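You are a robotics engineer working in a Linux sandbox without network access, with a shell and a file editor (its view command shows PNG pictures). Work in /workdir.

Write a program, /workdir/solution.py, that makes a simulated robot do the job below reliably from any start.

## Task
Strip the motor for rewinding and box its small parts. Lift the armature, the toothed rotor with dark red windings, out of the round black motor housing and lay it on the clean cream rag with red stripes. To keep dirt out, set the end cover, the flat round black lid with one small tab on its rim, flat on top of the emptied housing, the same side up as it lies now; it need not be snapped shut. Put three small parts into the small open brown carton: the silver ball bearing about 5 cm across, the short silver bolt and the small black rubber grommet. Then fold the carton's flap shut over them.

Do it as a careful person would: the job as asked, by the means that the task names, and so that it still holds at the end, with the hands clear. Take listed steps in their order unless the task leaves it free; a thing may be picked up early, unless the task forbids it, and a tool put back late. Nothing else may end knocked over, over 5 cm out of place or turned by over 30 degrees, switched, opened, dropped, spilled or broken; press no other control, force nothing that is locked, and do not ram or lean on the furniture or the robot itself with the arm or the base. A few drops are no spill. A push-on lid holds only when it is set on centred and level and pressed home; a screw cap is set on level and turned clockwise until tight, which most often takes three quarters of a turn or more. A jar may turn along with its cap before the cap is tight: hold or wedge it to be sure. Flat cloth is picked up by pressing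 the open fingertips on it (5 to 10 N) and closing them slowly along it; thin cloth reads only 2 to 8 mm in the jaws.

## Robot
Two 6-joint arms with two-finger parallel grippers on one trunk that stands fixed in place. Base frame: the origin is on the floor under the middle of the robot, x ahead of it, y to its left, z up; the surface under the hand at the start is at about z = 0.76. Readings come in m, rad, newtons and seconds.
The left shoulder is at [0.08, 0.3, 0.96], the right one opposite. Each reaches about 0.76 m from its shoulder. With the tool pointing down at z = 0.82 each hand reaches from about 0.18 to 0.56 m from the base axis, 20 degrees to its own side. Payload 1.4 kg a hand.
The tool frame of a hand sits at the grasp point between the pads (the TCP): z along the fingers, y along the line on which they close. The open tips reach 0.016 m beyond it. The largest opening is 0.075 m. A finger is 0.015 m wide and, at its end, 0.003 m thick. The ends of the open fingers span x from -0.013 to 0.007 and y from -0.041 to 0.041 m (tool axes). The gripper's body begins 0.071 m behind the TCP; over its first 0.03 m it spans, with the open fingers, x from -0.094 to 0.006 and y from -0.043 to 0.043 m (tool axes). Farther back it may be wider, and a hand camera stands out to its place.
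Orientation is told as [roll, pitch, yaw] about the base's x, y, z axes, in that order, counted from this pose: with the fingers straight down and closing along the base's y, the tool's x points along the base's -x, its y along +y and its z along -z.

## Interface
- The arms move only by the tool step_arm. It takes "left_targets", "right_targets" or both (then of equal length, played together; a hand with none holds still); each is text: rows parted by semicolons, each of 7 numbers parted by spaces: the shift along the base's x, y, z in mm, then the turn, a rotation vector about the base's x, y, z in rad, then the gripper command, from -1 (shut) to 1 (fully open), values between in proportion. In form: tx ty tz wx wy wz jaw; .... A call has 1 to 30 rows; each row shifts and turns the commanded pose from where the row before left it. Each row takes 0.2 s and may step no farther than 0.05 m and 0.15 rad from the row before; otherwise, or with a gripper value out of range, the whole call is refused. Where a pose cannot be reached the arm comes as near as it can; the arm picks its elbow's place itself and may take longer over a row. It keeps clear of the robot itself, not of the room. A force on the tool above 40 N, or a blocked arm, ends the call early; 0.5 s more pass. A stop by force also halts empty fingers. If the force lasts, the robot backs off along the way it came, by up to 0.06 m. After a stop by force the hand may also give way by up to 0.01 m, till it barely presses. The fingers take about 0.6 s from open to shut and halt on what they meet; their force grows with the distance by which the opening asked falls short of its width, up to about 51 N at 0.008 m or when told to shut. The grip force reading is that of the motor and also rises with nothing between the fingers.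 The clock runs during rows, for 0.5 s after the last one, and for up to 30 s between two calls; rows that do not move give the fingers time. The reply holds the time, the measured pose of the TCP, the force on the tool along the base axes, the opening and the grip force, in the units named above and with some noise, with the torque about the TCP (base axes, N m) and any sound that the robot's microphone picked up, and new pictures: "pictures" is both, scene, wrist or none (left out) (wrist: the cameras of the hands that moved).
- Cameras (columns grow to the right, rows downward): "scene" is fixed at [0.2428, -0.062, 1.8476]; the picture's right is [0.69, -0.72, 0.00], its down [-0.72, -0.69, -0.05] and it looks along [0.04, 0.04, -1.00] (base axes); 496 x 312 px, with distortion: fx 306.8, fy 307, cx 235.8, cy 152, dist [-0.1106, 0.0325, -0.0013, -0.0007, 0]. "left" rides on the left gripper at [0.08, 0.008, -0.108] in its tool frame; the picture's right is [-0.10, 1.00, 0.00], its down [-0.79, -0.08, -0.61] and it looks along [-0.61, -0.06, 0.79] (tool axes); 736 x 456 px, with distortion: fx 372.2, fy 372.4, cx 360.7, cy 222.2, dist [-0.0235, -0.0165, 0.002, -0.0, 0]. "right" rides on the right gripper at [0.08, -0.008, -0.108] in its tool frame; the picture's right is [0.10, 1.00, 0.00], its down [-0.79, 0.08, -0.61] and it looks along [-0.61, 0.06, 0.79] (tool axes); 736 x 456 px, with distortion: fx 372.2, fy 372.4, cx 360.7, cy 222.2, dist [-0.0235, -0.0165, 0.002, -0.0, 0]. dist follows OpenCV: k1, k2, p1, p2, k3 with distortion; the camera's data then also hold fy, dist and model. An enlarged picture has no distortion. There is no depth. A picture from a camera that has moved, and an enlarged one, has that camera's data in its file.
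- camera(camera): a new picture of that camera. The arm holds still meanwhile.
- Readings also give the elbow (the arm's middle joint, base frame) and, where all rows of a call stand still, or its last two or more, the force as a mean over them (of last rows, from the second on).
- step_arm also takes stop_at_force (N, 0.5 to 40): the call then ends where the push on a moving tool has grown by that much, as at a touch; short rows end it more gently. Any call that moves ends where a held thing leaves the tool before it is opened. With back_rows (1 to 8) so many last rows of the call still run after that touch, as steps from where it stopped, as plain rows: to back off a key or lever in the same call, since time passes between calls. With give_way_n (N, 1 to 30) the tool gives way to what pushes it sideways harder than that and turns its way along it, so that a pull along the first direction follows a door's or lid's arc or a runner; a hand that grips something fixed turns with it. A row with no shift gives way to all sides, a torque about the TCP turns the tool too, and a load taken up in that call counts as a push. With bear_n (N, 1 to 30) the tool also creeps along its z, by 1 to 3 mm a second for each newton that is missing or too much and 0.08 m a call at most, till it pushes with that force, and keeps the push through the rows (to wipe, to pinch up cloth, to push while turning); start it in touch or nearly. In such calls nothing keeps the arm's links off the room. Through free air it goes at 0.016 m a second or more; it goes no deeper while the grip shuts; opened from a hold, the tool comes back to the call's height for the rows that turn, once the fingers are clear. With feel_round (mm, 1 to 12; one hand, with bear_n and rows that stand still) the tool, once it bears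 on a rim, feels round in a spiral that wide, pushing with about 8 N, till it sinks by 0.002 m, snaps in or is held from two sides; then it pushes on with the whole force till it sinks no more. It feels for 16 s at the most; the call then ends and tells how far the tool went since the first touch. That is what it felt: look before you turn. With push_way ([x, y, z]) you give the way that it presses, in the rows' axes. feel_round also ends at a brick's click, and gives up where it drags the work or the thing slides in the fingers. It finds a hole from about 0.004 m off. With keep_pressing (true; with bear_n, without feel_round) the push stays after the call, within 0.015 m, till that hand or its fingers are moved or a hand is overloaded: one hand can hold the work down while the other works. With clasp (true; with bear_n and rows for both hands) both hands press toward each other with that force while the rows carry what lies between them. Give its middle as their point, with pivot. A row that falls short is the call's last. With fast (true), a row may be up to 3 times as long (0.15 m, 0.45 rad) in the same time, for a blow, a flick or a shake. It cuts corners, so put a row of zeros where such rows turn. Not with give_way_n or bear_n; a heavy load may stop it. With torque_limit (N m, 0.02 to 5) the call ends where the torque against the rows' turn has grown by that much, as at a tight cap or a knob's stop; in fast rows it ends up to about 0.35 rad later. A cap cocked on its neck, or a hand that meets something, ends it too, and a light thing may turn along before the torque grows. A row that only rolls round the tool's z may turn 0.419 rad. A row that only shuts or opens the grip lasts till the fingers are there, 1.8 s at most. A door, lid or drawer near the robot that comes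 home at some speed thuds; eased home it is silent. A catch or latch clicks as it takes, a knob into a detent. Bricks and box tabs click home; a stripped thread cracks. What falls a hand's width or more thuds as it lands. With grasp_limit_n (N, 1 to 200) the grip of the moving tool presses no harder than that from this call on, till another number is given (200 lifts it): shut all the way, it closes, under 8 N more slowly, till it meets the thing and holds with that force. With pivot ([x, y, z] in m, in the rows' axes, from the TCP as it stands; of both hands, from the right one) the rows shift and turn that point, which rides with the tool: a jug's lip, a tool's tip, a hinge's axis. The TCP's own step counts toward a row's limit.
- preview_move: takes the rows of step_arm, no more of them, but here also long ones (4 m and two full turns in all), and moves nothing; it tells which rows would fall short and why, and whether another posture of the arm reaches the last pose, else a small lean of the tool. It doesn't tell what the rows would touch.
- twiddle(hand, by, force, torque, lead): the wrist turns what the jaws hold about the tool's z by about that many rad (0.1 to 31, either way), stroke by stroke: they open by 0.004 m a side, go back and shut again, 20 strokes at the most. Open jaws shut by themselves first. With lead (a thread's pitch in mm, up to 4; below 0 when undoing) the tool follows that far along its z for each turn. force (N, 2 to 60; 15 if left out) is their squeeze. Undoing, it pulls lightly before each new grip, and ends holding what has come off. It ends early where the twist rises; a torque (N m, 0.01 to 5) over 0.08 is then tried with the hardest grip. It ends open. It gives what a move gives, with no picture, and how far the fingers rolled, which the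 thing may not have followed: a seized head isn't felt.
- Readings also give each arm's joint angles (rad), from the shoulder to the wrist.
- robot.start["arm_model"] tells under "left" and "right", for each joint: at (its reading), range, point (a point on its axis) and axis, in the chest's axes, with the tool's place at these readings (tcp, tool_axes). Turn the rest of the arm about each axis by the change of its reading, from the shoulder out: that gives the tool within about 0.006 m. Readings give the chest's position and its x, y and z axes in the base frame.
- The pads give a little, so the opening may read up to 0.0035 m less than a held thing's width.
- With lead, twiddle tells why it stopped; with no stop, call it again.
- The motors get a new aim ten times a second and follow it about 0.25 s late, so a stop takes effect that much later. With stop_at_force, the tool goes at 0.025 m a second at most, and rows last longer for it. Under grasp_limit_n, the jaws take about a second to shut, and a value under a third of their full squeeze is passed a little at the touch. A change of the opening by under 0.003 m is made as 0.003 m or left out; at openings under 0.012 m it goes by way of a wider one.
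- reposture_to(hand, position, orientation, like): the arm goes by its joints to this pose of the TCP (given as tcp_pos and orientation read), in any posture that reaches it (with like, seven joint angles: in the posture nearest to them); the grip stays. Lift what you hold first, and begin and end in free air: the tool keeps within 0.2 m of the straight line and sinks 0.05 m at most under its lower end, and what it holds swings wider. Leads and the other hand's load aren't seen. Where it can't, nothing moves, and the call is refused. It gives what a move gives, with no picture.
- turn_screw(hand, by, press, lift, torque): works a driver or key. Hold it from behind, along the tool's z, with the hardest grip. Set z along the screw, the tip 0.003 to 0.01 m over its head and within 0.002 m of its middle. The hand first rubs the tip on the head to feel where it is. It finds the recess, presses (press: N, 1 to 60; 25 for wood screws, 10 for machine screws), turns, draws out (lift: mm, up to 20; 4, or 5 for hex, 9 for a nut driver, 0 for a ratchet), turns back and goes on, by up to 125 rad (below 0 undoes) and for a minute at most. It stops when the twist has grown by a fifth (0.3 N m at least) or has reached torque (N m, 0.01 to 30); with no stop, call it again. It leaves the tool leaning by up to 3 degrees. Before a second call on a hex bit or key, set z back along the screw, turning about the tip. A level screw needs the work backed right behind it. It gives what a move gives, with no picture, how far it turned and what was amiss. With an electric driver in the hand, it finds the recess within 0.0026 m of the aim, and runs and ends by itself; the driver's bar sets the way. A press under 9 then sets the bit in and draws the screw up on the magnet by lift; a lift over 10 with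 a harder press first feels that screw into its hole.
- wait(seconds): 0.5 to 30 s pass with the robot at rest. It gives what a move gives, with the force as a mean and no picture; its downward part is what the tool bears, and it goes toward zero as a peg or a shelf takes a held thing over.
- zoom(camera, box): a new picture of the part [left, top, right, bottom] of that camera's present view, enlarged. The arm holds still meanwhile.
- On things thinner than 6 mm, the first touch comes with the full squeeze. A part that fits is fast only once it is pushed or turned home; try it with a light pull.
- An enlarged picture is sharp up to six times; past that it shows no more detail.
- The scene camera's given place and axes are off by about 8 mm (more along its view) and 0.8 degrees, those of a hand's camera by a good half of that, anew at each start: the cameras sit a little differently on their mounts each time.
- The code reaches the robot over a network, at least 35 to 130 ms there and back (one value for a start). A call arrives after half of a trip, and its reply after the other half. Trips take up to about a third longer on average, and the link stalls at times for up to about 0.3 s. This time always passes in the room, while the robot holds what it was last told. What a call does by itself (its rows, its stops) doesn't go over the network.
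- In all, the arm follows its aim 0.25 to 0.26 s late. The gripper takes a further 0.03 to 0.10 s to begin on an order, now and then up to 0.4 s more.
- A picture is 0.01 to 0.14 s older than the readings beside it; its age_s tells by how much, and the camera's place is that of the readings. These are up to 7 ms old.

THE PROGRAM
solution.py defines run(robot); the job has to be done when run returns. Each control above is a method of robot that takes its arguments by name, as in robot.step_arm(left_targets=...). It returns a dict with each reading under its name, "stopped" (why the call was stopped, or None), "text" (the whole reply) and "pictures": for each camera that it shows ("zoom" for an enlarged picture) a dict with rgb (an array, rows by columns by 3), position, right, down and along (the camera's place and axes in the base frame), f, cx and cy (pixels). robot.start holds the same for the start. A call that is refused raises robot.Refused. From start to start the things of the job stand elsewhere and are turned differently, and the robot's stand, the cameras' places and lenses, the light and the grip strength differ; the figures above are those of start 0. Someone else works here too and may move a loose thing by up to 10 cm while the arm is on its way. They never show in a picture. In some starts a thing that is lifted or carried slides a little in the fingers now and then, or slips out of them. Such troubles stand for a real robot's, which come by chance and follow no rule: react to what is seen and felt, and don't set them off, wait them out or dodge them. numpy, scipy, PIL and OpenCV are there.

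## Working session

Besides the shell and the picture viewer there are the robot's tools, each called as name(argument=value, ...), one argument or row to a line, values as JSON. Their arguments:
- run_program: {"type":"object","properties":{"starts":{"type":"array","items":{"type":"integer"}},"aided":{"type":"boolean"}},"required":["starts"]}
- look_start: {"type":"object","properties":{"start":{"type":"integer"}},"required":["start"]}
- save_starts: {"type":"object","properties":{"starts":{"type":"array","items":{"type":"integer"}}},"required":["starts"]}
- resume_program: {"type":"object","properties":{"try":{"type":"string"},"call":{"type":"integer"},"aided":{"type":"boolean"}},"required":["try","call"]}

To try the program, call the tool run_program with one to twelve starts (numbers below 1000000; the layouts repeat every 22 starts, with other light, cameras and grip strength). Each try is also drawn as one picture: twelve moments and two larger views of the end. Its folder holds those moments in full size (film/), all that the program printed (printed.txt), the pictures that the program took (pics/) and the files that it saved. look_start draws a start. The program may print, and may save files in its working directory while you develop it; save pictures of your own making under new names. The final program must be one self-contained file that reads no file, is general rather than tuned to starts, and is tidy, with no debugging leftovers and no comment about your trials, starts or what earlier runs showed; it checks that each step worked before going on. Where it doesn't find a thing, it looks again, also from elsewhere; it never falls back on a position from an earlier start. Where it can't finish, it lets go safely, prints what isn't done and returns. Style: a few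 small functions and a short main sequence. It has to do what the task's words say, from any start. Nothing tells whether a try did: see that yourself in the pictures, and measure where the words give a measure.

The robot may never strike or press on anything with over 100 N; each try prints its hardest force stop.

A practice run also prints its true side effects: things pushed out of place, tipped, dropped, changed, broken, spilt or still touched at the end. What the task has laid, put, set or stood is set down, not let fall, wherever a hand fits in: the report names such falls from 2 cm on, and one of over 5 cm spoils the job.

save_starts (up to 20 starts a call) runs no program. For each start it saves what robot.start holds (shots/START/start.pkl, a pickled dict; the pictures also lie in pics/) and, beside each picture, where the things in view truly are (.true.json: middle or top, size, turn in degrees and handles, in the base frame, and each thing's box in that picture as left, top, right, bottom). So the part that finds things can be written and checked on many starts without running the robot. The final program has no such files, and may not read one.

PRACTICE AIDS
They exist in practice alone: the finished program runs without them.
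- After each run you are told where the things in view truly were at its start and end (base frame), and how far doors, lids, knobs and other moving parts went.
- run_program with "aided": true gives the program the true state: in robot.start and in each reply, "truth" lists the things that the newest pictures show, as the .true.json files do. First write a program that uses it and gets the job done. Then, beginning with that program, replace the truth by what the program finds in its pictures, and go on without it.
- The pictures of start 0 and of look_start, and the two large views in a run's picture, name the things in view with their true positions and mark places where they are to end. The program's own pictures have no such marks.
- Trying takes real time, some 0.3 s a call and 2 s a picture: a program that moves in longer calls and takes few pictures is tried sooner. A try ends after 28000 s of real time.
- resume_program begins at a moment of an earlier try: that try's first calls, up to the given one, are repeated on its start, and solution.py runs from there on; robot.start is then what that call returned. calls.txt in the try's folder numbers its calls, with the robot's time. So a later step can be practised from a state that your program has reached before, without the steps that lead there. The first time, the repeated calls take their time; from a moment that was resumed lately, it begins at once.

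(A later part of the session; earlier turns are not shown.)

```bash
cd /workdir && cat src/b_calibration.py src/c_arms.py
```

```text
# ---------------------------------------------------------------- calibration

BENCH_MIDDLE, BENCH_HALF = np.array([0.5, 0.05, TABLE]), np.array([0.34, 0.62])
FINGERTIPS = np.array([[0.006, -0.039, 0.015], [0.006, 0.039, 0.015]])


class Calibration:
    """What is truly off in the scene camera's pose and in each arm's joints and camera mount."""

    SPREAD = np.concatenate([[0.01] * 3, [0.008] * 3] + 2 * [
        [0.008, 0.012, 0.012, 0.05, 0.03, 0.04], [0.015] * 6, [0.005] * 3, [0.004] * 3])

    def __init__(self, picture):
        self.values = np.zeros(len(self.SPREAD))
        self.whole, self.wood = View(picture), None

    def part(self, side):
        return self.values[6:24] if side == "left" else self.values[24:]

    def scene(self, given):
        return frame(turn(self.values[:3]) @ given[:3, :3], given[:3, 3] + self.values[3:6])

    def joint_error(self, side, joints):
        return self.part(side)[:6] + self.part(side)[6:12] * gravity_levers(joints)

    def tool(self, side, read):
        joints = joints_for(side, read)
        return tool_pose(side, joints + self.joint_error(side, joints))

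    def mount(self, side, read, given):
        """The hand camera's pose in the tool frame."""
        nominal, error = np.linalg.inv(read) @ given, self.part(side)[12:]
        return frame(turn(error[:3]) @ nominal[:3, :3], nominal[:3, 3] + error[3:])

    def place(self, view):
        view.pose = self.tool(view.side, view.read) @ self.mount(view.side, view.read, view.given)
        return view

    def misfit(self, scene, views):
        """Millimetres by which the hand cameras' sight lines miss the matched spots of the table."""
        eye, parts = self.scene(scene), []
        for view in views:
            rays = view.scene_rays @ eye[:3, :3].T
            spots = eye[:3, 3] + rays * (TABLE - eye[2, 3]) / rays[:, 2:]
            parts.append(sight_gap(apply(np.linalg.inv(self.place(view).pose), spots), view.own_rays))
        return np.concatenate(parts)

    def fit(self, scene, views, tips):
        def residuals(scaled):
            self.values = scaled * self.SPREAD
            misfit = self.misfit(scene, views)
            parts = [scaled, np.sign(misfit) * np.sqrt(np.sqrt(1 + (misfit / 0.8) ** 2) - 1)]
            for side, (view, rays) in tips.items():
                mount = self.mount(side, view.read, view.given)
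                parts.append(sight_gap(apply(np.linalg.inv(mount), FINGERTIPS), rays) / 0.2)
            return np.concatenate(parts)
        self.values = least_squares(residuals, self.values / self.SPREAD, max_nfev=40, ftol=1e-4).x * self.SPREAD
        return np.median(np.abs(self.misfit(scene, views)))


def sight_gap(points, rays):
    return 1000 * (points - rays * points[:, 2:] / rays[:, 2:])[:, :2].ravel()


def grain(colours, weights):
    """Fine texture, freed of shading and contrast."""
    gray = np.log(colours.mean(2) + 8)
    band = blur(gray, 1) - blur(gray, 4)
    return band / (np.sqrt(blur(band ** 2, 5)) + 0.008) * cv2.erode((weights > 0).astype(np.uint8), np.ones((7, 7)))


def match_table(view, mosaic, chart, reach):
    """Pair a few spots of a hand picture with the same spots on the scene camera's chart of the table."""
    points, bare, chart_grain = chart
    step = points[1, 0, 0] - points[0, 0, 0]
    half, search = 16, int(reach / step)
    colours, weights = view.sample(points)
    weights = weights * (np.linalg.norm(points - view.pose[:3, 3], axis=2) < 0.48)
    texture, edge = grain(colours, weights), half + search
    seen = cv2.blur(((weights > 0) & (colours.mean(2) > 40)).astype(np.float32), (2 * half + 7,) * 2) > 0.93
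    padded, own, found = np.pad(chart_grain, edge), [], []
    for i, j in np.argwhere((seen & bare)[half:-half:12, half:-half:12]) * 12 + half:
        scores = cv2.matchTemplate(padded[i:i + 2 * edge + 1, j:j + 2 * edge + 1],
                                   texture[i - half:i + half + 1, j - half:j + half + 1], cv2.TM_CCOEFF_NORMED)
        score, place = peak(scores)
        if place is not None and score > 0.3:
            own.append(points[i, j, :2] / step)
            found.append(own[-1] + place - search)
    if len(own) < 20:
        return False
    warp, agree = cv2.findHomography(np.array(own), np.array(found), cv2.RANSAC, 1.2)
    if warp is None or agree.sum() < max(20, 0.25 * len(own)):
        return False
    own = np.array(own, np.float32)[agree.ravel() > 0]
    own = cv2.kmeans(own, 8, None, (cv2.TERM_CRITERIA_MAX_ITER, 10, 0), 1, cv2.KMEANS_PP_CENTERS)[2]
    found = cv2.perspectiveTransform(own[None], warp)[0]
    view.own_rays, view.scene_rays = (apply(np.linalg.inv(pose), np.column_stack([spots * step, [TABLE] * 8]))
                                      for pose, spots in ((view.pose, own), (mosaic.pose, found)))
    return True


def table_chart(mosaic, step, bare_only):
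    """Points of the table, which of them to match, and their texture."""
    points = grid(BENCH_MIDDLE, BENCH_HALF, TABLE, step)
    colours, weights = mosaic.sample(points)
    tint = blur(colours, 0.002 / step) / mosaic.wood + 1e-3
    bare = (tint.min(2) > 0.4) & (tint[..., 0] / tint[..., 2] < 1.17)
    return points, (blur(bare, 0.008 / step) > 0.97) | (not bare_only), grain(colours, weights)


def wood_colour(source):
    colours, weights = source.sample(grid(BENCH_MIDDLE, BENCH_HALF, TABLE, 0.004))
    seen = colours[weights > 0] if weights.any() else np.full((1, 3), 200.0)
    low, high = np.percentile(seen.sum(1), [60, 90])
    return np.median(seen[(seen.sum(1) >= low) & (seen.sum(1) <= high)], 0)


def hand_outline(views):
    """The hand is what stays dark in all its camera's pictures."""
    bright = np.percentile([view.rgb.mean(2) for view in views], 85, axis=0)
    return bright, bright < 0.5 * np.median(bright[:bright.shape[0] // 3])


def fingertip_rays(view, bright):
    pixels = []
    for u, v in view.project(apply(view.read, FINGERTIPS)):
        left, top = int(u) - 40, int(v) - 40
        window = cv2.resize(bright[top:top + 80, left:left + 80].astype(np.float32), None, fx=4, fy=4)
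        dark = (window < np.percentile(window, [2, 60]).mean()).astype(np.uint8)
        _, labels, stats, _ = cv2.connectedComponentsWithStats(dark)
        rows, columns = np.nonzero(labels == 1 + stats[1:, cv2.CC_STAT_AREA].argmax())
        pixels.append((np.array([columns[rows < rows.min() + 12].mean() + 0.5, rows.min()]) / 4 - 0.5) + [left, top])
    return view.rays(pixels)


# ---------------------------------------------------------------- arms

FULL_OPENING, CRUISE = 0.075, 0.945
FRICTION = np.array([0.003, 0.011, 0.005, 0.004, 0.003, 0.0035])
DEAD_BAND = 0.0012


def polar_pose(side, swivel, radius, z, yaw=0.0, tilt=0.0):
    """A pose by its bearing from the shoulder; angles are mirrored for the right arm."""
    swivel, yaw = swivel * SIDES[side], yaw * SIDES[side]
    return at_height(frame(attitude(swivel + yaw, tilt), arm_base(side) + radius * heading(swivel)), z)


def aloft(side, pose):
    """A pose above this one, from which the arm can swing over everything."""
    return in_reach(side, at_height(pose, max(pose[2, 3], CRUISE)))


def steps_for(a, b, step, angle):
    """Shares of the way from a to b, eased at both ends."""
    count = max(np.linalg.norm(b[:3, 3] - a[:3, 3]) / step, np.linalg.norm(turn_between(a, b)) / angle, 1e-3)
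    shares = np.linspace(0, 1, int(np.ceil(1.25 * count)) + 1)[1:]
    return shares - 0.25 * np.sin(2 * np.pi * shares) / (2 * np.pi)


def swing_path(side, start, goal, shares):
    """A move by the joints, but no lower than the straight way."""
    a, b = joints_for(side, start), joints_for(side, goal)
    poses = [tool_pose(side, a + share * (b - a)) for share in shares]
    return [at_height(pose, max(pose[2, 3], start[2, 3] + share * (goal[2, 3] - start[2, 3])))
            for pose, share in zip(poses, shares)]


class Arm:
    """One arm, moved by its true (calibrated) pose."""

    def __init__(self, robot, side, calibration):
        self.robot, self.side, self.calibration = robot, side, calibration
        self.reply, self.width, self.load = robot.start, FULL_OPENING, None
        self.take_stock()

    def take_stock(self):
        self.aim, self.goal = self.read(), self.pose()
        self.trim, self.way = np.zeros(6), np.zeros(6)

    def reading(self, name):
        return self.reply[f"{self.side}_{name}"]

    def read(self):
        rotation = Rotation.from_euler("xyz", self.reading("orientation")).as_matrix() @ attitude(0)
        return frame(rotation, self.reading("tcp_pos"))

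    def pose(self):
        return self.calibration.tool(self.side, self.read())

    def aim_for(self, joints):
        """What to command for true joint angles: ahead by the friction, the way each joint is going."""
        read = joints - self.calibration.joint_error(self.side, joints)
        read = joints - self.calibration.joint_error(self.side, read)
        return tool_pose(self.side, read + self.trim + self.way * FRICTION)

    def rows(self, aims, longest=0.049, widest=0.149):
        rows, jaw = [], np.clip(2 * self.width / FULL_OPENING - 1, -1, 1)
        for a, b in zip([self.aim, *aims], aims):
            shift, rotation = b[:3, 3] - a[:3, 3], turn_between(a, b)
            count = int(max(np.linalg.norm(shift) / longest, np.linalg.norm(rotation) / widest)) + 1
            rows += [" ".join(f"{number:.5f}" for number in [*shift * 1000 / count, *rotation / count, jaw])] * count
        return rows

    def play(self, aims, **options):
        rows, self.aim = self.rows(aims), aims[-1]
        for first in range(0, len(rows), 30):
            self.reply = self.robot.step_arm(**{f"{self.side}_targets": ";".join(rows[first:first + 30])}, **options)
            if self.reply["stopped"] or "out of reach" in self.reply["text"]:
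                self.take_stock()
                raise Trouble(f"the {self.side} arm stopped: {self.reply['stopped'] or 'out of reach'}")

    def can_follow(self, poses):
        """Ask the robot whether the arm gets there, and on along these poses, clear of the robot's body."""
        path = swing_path(self.side, self.goal, poses[0], [0.25, 0.5, 0.75]) + poses
        rows = self.rows([self.aim_for(joints_for(self.side, pose, 0)) for pose in path], 1, 2)
        return "fall short" not in self.robot.preview_move(**{f"{self.side}_targets": ";".join(rows)})["text"]

    def follow(self, poses):
        joints, aims = joints_for(self.side, self.pose()), []
        for pose in poses:
            wanted = joints_for(self.side, pose, 0)
            moves = np.abs(wanted - joints) > DEAD_BAND
            self.way, joints = np.where(moves, np.sign(wanted - joints), self.way), np.where(moves, wanted, joints)
            aims.append(self.aim_for(wanted))
        self.goal = in_reach(self.side, poses[-1], 0)
        self.play(aims)

    def line(self, goal, step=0.015):
        self.follow([between(self.goal, goal, share) for share in steps_for(self.goal, goal, step, 5 * step)])

    def swing(self, goal):
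        self.follow(swing_path(self.side, self.goal, goal, steps_for(self.goal, goal, 0.035, 0.12)))

    def learn(self):
        """Take the present miss, in free air, into the trim; a small overshoot needs none."""
        error = joints_for(self.side, self.goal) - joints_for(self.side, self.pose())
        short = 0.75 * error * (np.abs(error) > DEAD_BAND)
        beyond = error - np.clip(error, -0.005, 0.005)
        self.trim = np.clip(self.trim + np.where(error * self.way >= 0, short, beyond), -0.1, 0.1)

    def miss(self):
        return apart(self.pose(), self.goal)

    def settle(self, tolerance=0.002):
        for _ in range(4):
            if self.miss() > tolerance:
                self.learn()
                self.follow([self.goal])

    def ease(self, goal, gap=0.012):
        """Come to rest just short of the goal, learn the miss there, and creep the rest."""
        distance = np.linalg.norm(goal[:3, 3] - self.goal[:3, 3])
        if distance > gap + 0.004:
            self.line(between(goal, self.goal, gap / distance), 0.012)
            self.settle()
        self.learn()
        self.line(goal, 0.004)

    def jaws(self, width, **options):
        self.width = width
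        self.play([self.aim] * 3, **options)
        return self.reading("opening")

    def let_go(self, width):
        self.jaws(width)
        self.load, self.trim = None, np.zeros(6)

    def look(self):
        """A picture of the hand's camera, less what the fingers and their load hide."""
        self.play([self.aim], pictures="wrist")
        view = View(self.reply["pictures"][self.side])
        view.side, view.read = self.side, self.read()
        self.calibration.place(view)
        hiding = [finger_points(self.reading("opening"), side) for side in (-1, 1)]
        for points in hiding + ([self.load.points] if self.load else []):
            outline = cv2.convexHull(view.project(apply(self.pose(), points)).astype(np.int32))
            cv2.fillConvexPoly(view.free, outline, 0)
        view.free = cv2.erode(view.free, np.ones((9, 9)))
        view.wood = wood_colour(view)
        return view

    def withdraw(self):
        """Back out along the fingers, then rise."""
        if self.goal[2, 3] < CRUISE - 0.01:
            self.line(back(self.goal, 0.07))
            self.line(aloft(self.side, self.goal))

    def park(self):
        """Wait out of the scene camera's way; with a load, over the table."""
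        swivel, radius, z = (0.7, 0.42, CRUISE) if self.load else (1.4, 0.3, 0.98)
        pose = polar_pose(self.side, swivel, radius, z, tilt=0.15)
        if apart(self.goal, pose) > 0.01:
            self.withdraw()
            self.swing(pose)


def survey(robot, calibration, middle=BENCH_MIDDLE, half=BENCH_HALF, magnify=4):
    """Enlarged scene pictures that cover a stretch of the table."""
    whole = calibration.whole
    whole.pose = calibration.scene(whole.given)
    size = np.array(whole.free.shape[::-1])
    pixels = np.concatenate([whole.project(grid(middle, half, z, 0.01)).reshape(-1, 2) for z in (TABLE, TABLE + 0.1)])
    pixels = pixels[((pixels > 0) & (pixels < size)).all(1)]
    if not len(pixels):
        return Mosaic([whole], calibration.wood)
    tile, low, high = size // magnify, pixels.min(0), pixels.max(0)
    counts = np.ceil((high - low - tile) / (0.85 * tile)).clip(0).astype(int) + 1
    lefts, tops = (np.linspace(low[i], high[i] - tile[i], counts[i]) if counts[i] > 1
                   else [(low[i] + high[i] - tile[i]) / 2] for i in (0, 1))
    views = []
    for corner in (np.clip([left, top], 0, size - tile).astype(int) for left in lefts for top in tops):
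        if ((pixels > corner + 0.05 * tile) & (pixels < corner + 0.95 * tile)).all(1).any():
            view = View(robot.zoom(camera="scene", box=[*map(int, corner), *map(int, corner + tile)])["pictures"]["zoom"])
            view.pose = whole.pose
            views.append(view)
    return Mosaic(views or [whole], calibration.wood)


SIGHTINGS = [(0.3, 0.30, 0.0, 0.0), (0.0, 0.40, -1.2, 0.1), (-0.7, 0.38, -1.2, 0.1), (-0.8, 0.32, 0.2, 0.3),
             (-0.6, 0.50, 0.0, 0.4), (-0.3, 0.27, 0.0, 0.0), (-0.4, 0.36, 1.3, 0.2), (-0.2, 0.42, 0.9, 0.1),
             (-0.05, 0.30, -0.5, 0.35)]


def look_around(arm):
    """Pictures of the table from all round the arm's reach."""
    views, arm.width = [], FULL_OPENING
    for swivel, radius, yaw, tilt in SIGHTINGS:
        arm.swing(polar_pose(arm.side, swivel, radius, 0.95, yaw, tilt))
        views.append(arm.look())
    arm.park()
    return views


def calibrate(robot, arms, calibration):
    """Let each hand camera see the table from several poses and match that to the scene camera's view."""
    for arm in arms:
        arm.park()
    mosaic, views, tips = survey(robot, calibration), [], {}
    calibration.wood = mosaic.wood = wood_colour(mosaic)
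    for arm in arms:
        own = look_around(arm)
        bright, outline = hand_outline(own)
        tips[arm.side] = own[0], fingertip_rays(own[0], bright)
        for view in own:
            view.free = 1 - cv2.dilate(outline.astype(np.uint8), np.ones((5, 5)))
        views += own
    for step, reach, bare_only in ((0.002, 0.07, False), (0.001, 0.006, True)):
        chart = table_chart(mosaic, step, bare_only)
        matched = [view for view in views if match_table(view, mosaic, chart, reach)]
        if min(sum(view.side == side for view in matched) for side in SIDES) < 4:
            raise Trouble("the hand cameras' pictures could not be matched to the table")
        calibration.fit(calibration.whole.given, matched, tips)
        for view in mosaic.views:
            view.pose = mosaic.pose = calibration.scene(calibration.whole.given)
        for view in views:
            calibration.place(view)
    for arm in arms:
        arm.goal = calibration.tool(arm.side, arm.aim)
    return mosaic, views
```

```bash
cd /workdir && cat src/d_finding.py src/e_planning.py
```

```text
# ---------------------------------------------------------------- finding things

Found = namedtuple("Found", "score place yaw")  # place: the middle of the thing's foot
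NOTHING = Found(0.0, np.zeros(3), 0.0)
WORK_MIDDLE, WORK_HALF = np.array([0.44, 0.1, TABLE]), np.array([0.25, 0.52])
HOUSING_HEIGHT, CARTON_HEIGHT = 0.046, 0.115


def within(distance, limit):
    """Soft-edged mask, in millimetres."""
    return np.clip(0.5 + (limit - distance) / 1.5, 0, 1)


def box(u, v, length, width):
    """Distance from a rectangle's outline, below zero inside."""
    return np.maximum(abs(u) - length / 2, abs(v) - width / 2)


def only(where, template):
    return np.where(where, template, np.nan)


def darkness(tint):
    light = tint.mean(2)
    return np.clip((0.62 - light / np.clip(np.percentile(light, 80), 0.55, 1.1)) / 0.3, 0, 1)


def redness(tint):
    return np.clip((tint[..., 0] - tint[..., 1]) / (tint.mean(2) + 0.1), 0, 0.4) / 0.4


def specks(tint):
    light = np.log(tint.mean(2) + 0.1)
    return np.clip(light - blur(light, 4), -0.1, 0.5) / 0.3


def warmth(tint):
    return blur((tint[..., 0] - tint[..., 2]) / (tint.mean(2) + 0.1), 1)


def brownness(tint):
    return np.clip(warmth(tint) / 0.2, 0, 1)


def edges(tint):
    slopes = np.gradient(blur(np.log(tint.mean(2) + 0.1), 0.8))
    return np.clip(np.hypot(*slopes) / 0.06, 0, 1)


def glints(tint):
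    return blur(edges(tint), 1) * (1 - blur(darkness(tint), 2))


def metal(tint):
    """Glinting, and colder in colour than what lies around."""
    colder = blur(warmth(tint), 10) - warmth(tint)
    return (glints(tint) + np.clip(colder / 0.07, 0, 1) * (1 - blur(darkness(tint), 2))) / 2


def correlate(image, seen, template):
    """Normalised correlation that leaves out what is not in sight, and is low on faint things."""
    def total(values, kernel):
        return cv2.filter2D(values.astype(np.float32), -1, kernel.astype(np.float32), borderType=cv2.BORDER_CONSTANT)
    mask, template, image = np.isfinite(template), np.nan_to_num(template), image * seen
    count = np.maximum(total(seen, mask), 1)
    a, b = total(image, mask) / count, total(seen, template) / count
    own, other = total(image ** 2, mask) / count - a * a, total(seen, template ** 2) / count - b * b
    spread = template[mask].var()
    scores = (total(image, template) / count - a * b) / np.sqrt((own.clip(0) + 0.1 * spread) * other.clip(spread))
    return scores * np.clip(count / mask.sum() / 0.65, 0, 1)


def match(source, middle, half, height, step, size, paint, yaws=(0.0,), count=1):
    """Best places and turns at which a painted pattern fits what the source sees at this height over the middle."""
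    points = grid(middle, np.add(half, size), middle[2], step)
    colours, weights = source.sample(points + UP * height)
    tint, seen = colours / source.wood, weights > 0
    sight = source.pose[:3, 3] - middle - UP * height
    offsets, images, layers = grid((0, 0), size, 0, step) * 1000, {}, []
    for yaw in yaws:
        u, v, _ = np.moveaxis(offsets @ turn(UP * yaw), -1, 0)
        parts = []
        for feature, template in paint(u, v, 1000 * sight @ turn(UP * yaw)):
            if feature not in images:
                images[feature] = feature(tint)
            parts.append(correlate(images[feature], seen, template))
        layers.append(np.mean(parts, 0))
    edge, found = round(size / step), []
    scores, which = (f(layers, 0)[edge:-edge, edge:-edge] for f in (np.max, np.argmax))
    for _ in range(count):
        score, cell = peak(scores)
        i, j = np.unravel_index(scores.argmax(), scores.shape)
        if cell is not None:
            found.append(Found(float(score), points[edge, edge] + step * np.append(cell, 0), yaws[which[i, j]]))
        scores[max(i - edge, 0):i + edge + 1, max(j - edge, 0):j + edge + 1] = -1
    return found


def best(candidates):
    return max(candidates, key=lambda found: found.score, default=NOTHING)


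def dark_cylinders(source, middle, half, radius, height, count):
    def disc(u, v, _):
        return [(darkness, only(np.hypot(u, v) < radius + 11, within(np.hypot(u, v), radius + 2)))]

    def outline(u, v, sight):
        shares = [rise / (sight[2] - rise) for rise in np.linspace(-height / 2, height / 2, 9)]
        distance = np.min([np.hypot(u + share * sight[0], v + share * sight[1]) - radius * (1 + share)
                           for share in shares], 0)
        return [(darkness, only((distance < 5) & (distance > -10), within(distance, 0)))]
    return [fine for rough in match(source, middle, np.add(half, 0.006), height / 2000, 0.002, radius / 1000 + 0.012, disc, count=count)
            for fine in match(source, rough.place, 0.014, height / 2000, 0.001, (radius + height / 2 + 8) / 1000, outline)]


def alone(source, found, radius):
    """Mark a small thing down by how much is going on right around it."""
    points = grid(found.place, radius + 0.01, TABLE + 0.005, 0.001)
    colours, weights = source.sample(points)
    ring = (abs(np.linalg.norm((points - found.place)[..., :2], axis=2) - radius) < 0.005) & (blur(weights == 0, 2) < 0.01)
    tint = colours / source.wood
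    unrest = edges(tint)[ring].mean() + brownness(tint)[ring].mean() if ring.any() else 1
    return found._replace(score=found.score - 0.4 * max(unrest - 0.2, 0))


def find_armature(source, middle, half):
    def windings(u, v, _):
        r = np.hypot(u, v)
        return [(redness, only((r > 20) & (r < 40), within(r, 31)))]
    return match(source, middle, half, 0.037, 0.001, 0.04, windings, count=2)


def find_housing(source, middle, half):
    return dark_cylinders(source, middle, half, 48, 46, 3)


def find_grommet(source, middle, half):
    return [alone(source, found, 0.026) for found in dark_cylinders(source, middle, half, 12, 22, 8)]


def find_bearing(source, middle, half):
    def seal(u, v, _):
        r = np.hypot(u, v)
        return [(darkness, only(r < 27, within(abs(r - 18.2), 3)))]
    return match(source, middle, half, 0.015, 0.001, 0.027, seal, count=3)


def find_cover(source, middle, half):
    """The cover's axis by its four screws, with the yaw toward its tab."""
    def screws(u, v, _):
        gap = np.hypot(np.maximum(abs(u), abs(v)) - 36.5, np.minimum(abs(u), abs(v)))
        return [(specks, only(gap < 6, within(gap, 1.7)))]

    def tab(u, v, _):
        return [(darkness, only((np.hypot(u, v) > 58) & (box(u - 64, v, 28, 38) < 0), within(box(u - 60, v, 24, 21), 0)))]
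    found = []
    for disc in dark_cylinders(source, middle, half, 47, 29, 4):
        for top in match(source, disc.place, 0.01, 0.029, 0.0007, 0.044, screws, turns(1.5, 90)):
            for side in match(source, top.place, 0.007, 0.016, 0.001, 0.082, tab, turns(90, about=top.yaw)):
                found.append(Found(min(disc.score, top.score, side.score + 0.1), top.place, side.yaw))
    return found


def find_bolt(source, middle, half):
    """The yaw runs from the head to the tip."""
    def blob(u, v, _):
        r = np.hypot(u, v)
        return [(feature, only((r < 6) | (abs(r - 15) < 4), within(r, 8))) for feature in (metal, glints)]

    def shape(u, v, _):
        outline = np.minimum(box(u + 6.5, v, 6, 11), box(u, v, 19, 7))
        return [(feature, only(outline < 8, within(outline, 0.5))) for feature in (metal, glints)]
    return [alone(source, fine, 0.02) for rough in match(source, middle, half, 0.005, 0.001, 0.02, blob, count=12)
            for fine in match(source, rough.place, 0.006, 0.005, 0.001, 0.02, shape, turns(10))]


def find_rag(source, middle, half):
    def stripes(u, v, _):
        return [(redness, only((abs(abs(v) - 70) < 22) & (abs(u) < 115), within(box(u, abs(v) - 70, 187, 12), 0)))]
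    return match(source, middle, half, 0.002, 0.003, 0.15, stripes, turns(5, 180))


def carton_fits(source, middle, half, yaws, fold):
    """The carton near a place, with its flap to the left of the yaw and folded up by this angle."""
    def shape(u, v, sight):
        slant, length = np.sin(fold) * sight[0] / sight[2], np.cos(fold) - np.sin(fold) * sight[1] / sight[2] + 1e-6
        rim = box(u, v, 107, 82)
        flap = box(u + slant * np.clip((v - 42) / length, 0, 49), v - 42 - 24.5 * length, 101, 49 * abs(length))
        return [(specks, only((rim > -8) & (rim < 1.5), within(abs(rim), 1.7))),
                (brownness, only((rim < 0) | (flap < 0), within(rim, 0) * within(-flap, 0))),
                (edges, only((flap < 5) & (flap > -14) & (abs(v - 42) > 6 * abs(length)), within(abs(flap), 2)))]
    return [fine for rough in match(source, middle, half, CARTON_HEIGHT, 0.002, 0.11, shape, yaws)
            for fine in match(source, rough.place, 0.006, CARTON_HEIGHT, 0.001, 0.11, shape, turns(0.5, 7, rough.yaw))]


def find_carton(source, middle, half):
    def blob(u, v, _):
        return [(brownness, only(np.hypot(u, v) < 100, within(np.hypot(u, v), 55)))]
    if np.max(half) < 0.05:
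        return carton_fits(source, middle, half, turns(5), 0.2)
    return [found for spot in match(source, middle, half, CARTON_HEIGHT, 0.005, 0.1, blob, count=3)
            for found in carton_fits(source, spot.place, 0.045, turns(5), 0.2)]


def find_clutter(mosaic, views):
    """Points of the dark things that stand on the table: what nearly every picture shows as dark."""
    level = grid(BENCH_MIDDLE, BENCH_HALF, TABLE, 0.005)
    heights, rises = np.zeros(level.shape[:2], np.float32), np.arange(0.01, 0.16, 0.01)
    for rise in rises:
        seen, bright = 0, 0
        for source in [mosaic, *views]:
            colours, weights = source.sample(level + UP * rise)
            seen, bright = seen + (weights > 0), bright + (weights > 0) * ((colours / source.wood).mean(2) > 0.52)
        heights[(seen >= 3) & (bright <= 0.2 * seen) & (heights > rise - 0.025)] = rise
    heights = cv2.medianBlur(heights, 3)
    return np.concatenate([level[heights > rise - 0.001] + UP * (rise - lower) for rise in rises for lower in (0, 0.005)])


def front_edge(mosaic):
    """How far ahead the table begins."""
    points = grid([0.28, 0.1], [0.12, 0.35], TABLE, 0.003)
    colours, weights = mosaic.sample(points)
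    bright = ((colours / mosaic.wood).mean(2) > 0.75).sum(1) > 0.3 * (weights > 0).sum(1)
    return points[~bright, 0, 0].max(initial=0.16)

# ---------------------------------------------------------------- the things and how to hold them

def pinch(rotation, place, opening, height):
    """Tool pose with the pads round this place and the fingertips' lowest corner at this height over it."""
    corners = [[x, y * opening / 2, 0.016] for x in (-0.004, 0.007) for y in (-1, 1)]
    pose = frame(rotation, place - 0.011 * rotation[:, 2])
    return shifted(pose, UP * (place[2] + height - apply(pose, corners)[:, 2].min()))


def armature_grasps(thing, opening):
    """By the commutator."""
    return [(tilt, pinch(attitude(yaw, tilt), thing.place, opening, 0.045)) for yaw, tilt in product(turns(20), (0, 0.15, 0.3))]


def cover_grasps(thing, opening):
    """By the tab, with the fingers' straight edges or their fins toward the cover."""
    ways = [(0, tilt, max(0.063, 0.056 + 0.02 * np.tan(tilt))) for tilt in (0, 0.2, 0.35, 0.5, 0.6)]
    ways += [(np.pi, tilt, max(0.064, 0.073 - 0.02 * tilt)) for tilt in (0.3, 0.45, 0.6)]
    return [(tilt ** 2, pinch(attitude(thing.yaw + flip, tilt), thing.place + radius * heading(thing.yaw), opening, 0.004))
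            for flip, tilt, radius in ways]


def bearing_grasps(thing, opening):
    """By the wall, with one finger in the bore."""
    rotations = [(tilt, attitude(yaw, tilt)) for yaw, tilt in product(turns(20), (0, 0.2, 0.4, 0.55))]
    return [(tilt ** 2, pinch(rotation, thing.place + side * 0.019 * rotation[:, 1], opening, 0.004))
            for (tilt, rotation), side in product(rotations, (-1, 1))]


def bolt_grasps(thing, opening):
    """Across the head."""
    head = thing.place - 0.0045 * heading(thing.yaw)
    return [(tilt ** 2 + 2 * abs(skew) + 2 * abs(bank), pinch(attitude(thing.yaw + flip + skew, tilt, bank), head, opening, 0.0015))
            for flip, skew, tilt, bank in product((0, np.pi), (0, -0.25, 0.25), (-0.2, 0, 0.2, 0.35, 0.5), (0, -0.2, 0.2))]


def grommet_grasps(thing, opening):
    return [(tilt ** 2, pinch(attitude(yaw, tilt), thing.place, opening, 0.009))
            for yaw, tilt in product(turns(20), (0, 0.2, 0.4, 0.55))]


def hollow(solid, inside):
    return solid[~inside(*abs(solid.T[:2])) | (solid[:, 2] == 0)]


CARTON_BODY = hollow(lattice((-55, 55), (-42.5, 42.5), (0, 115)), lambda u, v: (u < 0.054) & (v < 0.041))
OPEN_FLAP = apply(frame(turn([0.2, 0, 0]), [0, 0.0425, CARTON_HEIGHT]), lattice((-50, 50), (0, 49), (0, 0)))

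Kind = namedtuple("Kind", "find least shape grasps opening held force", defaults=[None] * 4)
KINDS = {
    "carton": Kind(find_carton, 0.4, np.concatenate([CARTON_BODY, OPEN_FLAP])),
    "rag": Kind(find_rag, 0.35, column(1, 0, 0)),
    "armature": Kind(find_armature, 0.3, np.concatenate([column(40, 0, 45), column(14, 45, 70)]),
                     armature_grasps, 0.05, (0.022, 0.034), 200),
    "cover": Kind(find_cover, 0.4, np.concatenate([column(47, 0, 29), lattice((47, 72), (-10, 10), (0, 16))]),
                  cover_grasps, 0.042, (0.015, 0.024), 200),
    "housing": Kind(find_housing, 0.55, hollow(column(48, 0, 46), lambda u, v: np.hypot(u, v) < 0.043)),
    "bearing": Kind(find_bearing, 0.5, column(26, 0, 15), bearing_grasps, 0.03, (0.012, 0.023), 200),
    "grommet": Kind(find_grommet, 0.6, column(13, 0, 22), grommet_grasps, 0.044, (0.012, 0.028), 20),
    "bolt": Kind(find_bolt, 0.5, lattice((-10, 10), (-5, 5), (0, 10)), bolt_grasps, 0.028, (0.004, 0.014), 200),
}


def pose_of(thing):
    return frame(turn(UP * thing.yaw), thing.place)


def points_of(name, thing):
    return apply(pose_of(thing), KINDS[name].shape)


# ---------------------------------------------------------------- planning

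Way = namedtuple("Way", "cost side poses detail", defaults=[None])


def strain(side, poses):
    """Grows as the joints come near their limits, or the arm near the trunk."""
    joints = np.array([joints_for(side, pose) for pose in poses])
    margins = np.append(np.minimum(joints - JOINT_LOW, JOINT_HIGH - joints).min(0), (1.32 + SIDES[side] * joints[:, 0]).min())
    return np.inf if margins.min() < 0.02 else np.sum(np.clip(1 - margins / 0.3, 0, 1) ** 2)


def clearance(room, points):
    return min(room.query(points, distance_upper_bound=0.03)[0].min(), 0.03)


def crowding(room, points, poses):
    """Grows as the hand comes near to things."""
    gaps = np.array([clearance(room, apply(pose, points)) for pose in poses])
    return np.inf if gaps.min() < 0.0045 else np.sum(np.clip((0.022 - gaps) / 0.015, 0, None) ** 3)


def lead_in(side, pose):
    """From aloft down to a pose, the last of it along the fingers."""
    hover = in_reach(side, back(pose, 0.07))
    top = aloft(side, hover)
    return [top, between(top, hover, 0.5), hover, in_reach(side, back(pose, 0.045)), in_reach(side, back(pose, 0.02))]


def carry_path(grasp, start, target, spin, rise, slant, shares):
    """Poses that lift a held thing, take it level to the target while spinning it, and lower it."""
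    held, lifted = frame(position=-start) @ grasp, start - slant * rise * grasp[:3, 2]
    top = max(start[2] + rise, target[2] + 0.02)
    level = [frame(turn(UP * share * spin), np.append((lifted + share * (target - lifted))[:2], top)) @ held for share in shares]
    return [grasp, *level, frame(turn(UP * spin), target) @ held]


def rise_over(room, name, thing, target):
    """The least lift that takes a thing over all that lies on its way."""
    points = points_of(name, thing)[::5]
    way = [np.append((target - thing.place)[:2], 0) * share for share in np.linspace(0, 1, 12)]
    return next((rise for rise in np.arange(0.025, 0.16, 0.005)
                 if min(clearance(room, points + shift + UP * rise) for shift in way) > 0.02), 0.16)


MOUTH = np.array([0.052, 0.0395])


def way_into(carton, rotation, hand, load):
    """Poses that lower hand and load into the carton, in the middle of its mouth, as deep as there is room."""
    own = turn(-UP * carton.yaw) @ rotation
    points, lowest = np.concatenate([hand, load]) @ own.T, (load @ own.T)[:, 2].min()
    poses, fall = [], np.inf
    for depth in np.arange(0.01, 0.095, 0.005):
        z = CARTON_HEIGHT - depth - lowest
        inside = points[points[:, 2] + z < CARTON_HEIGHT + 0.005, :2]
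        low, high = inside.min(0), inside.max(0)
        if (MOUTH - (high - low) / 2).min() < 0.006:
            break
        poses.append(frame(rotation, apply(pose_of(carton), [*-(low + high) / 2, z])))
        fall = CARTON_HEIGHT - depth
    return fall, [shifted(pose, UP * 0.035) for pose in poses[:1]] + poses


def ways_into(carton, hand, load):
    for flip, skew, tilt, bank in product((0, np.pi), (0, -0.15, 0.15), (0, 0.1, 0.2, 0.3, 0.4, 0.5), (0, -0.1, 0.1, -0.2, 0.2)):
        fall, poses = way_into(carton, attitude(carton.yaw + flip + skew, tilt, bank), hand, load)
        if poses:
            yield Way(20 * max(fall, 0.035) + 0.5 * (abs(skew) + abs(bank)), "right", poses[:1] + poses[:0:-3][::-1])


def flap_path(carton, rotation, along, angles):
    """The shut fingertips go under the flap and round its hinge."""
    hinge = np.array([along, 0.0425, CARTON_HEIGHT])
    spots = [hinge + [0, 0.033, -0.025]] + [hinge + 0.036 * np.array([0, np.cos(angle), np.sin(angle)]) for angle in angles]
    return [frame(rotation, apply(pose_of(carton), spot) - 0.016 * rotation[:, 2]) for spot in spots]


def ways_round_flap(carton):
    for side, bearing, slope, roll in product(SIDES, turns(22.5, 202.5, np.radians(11.25)), (0.85, 1.0, 1.15), turns(30)):
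        rotation = attitude(carton.yaw - np.pi / 2 + bearing, slope) @ turn(UP * roll)
        along = -0.027 * np.sin(bearing) ** 3
        yield Way(0.2 * abs(bearing), side, flap_path(carton, rotation, along, np.radians([0, 45, 90, 135, 172])), along)
```

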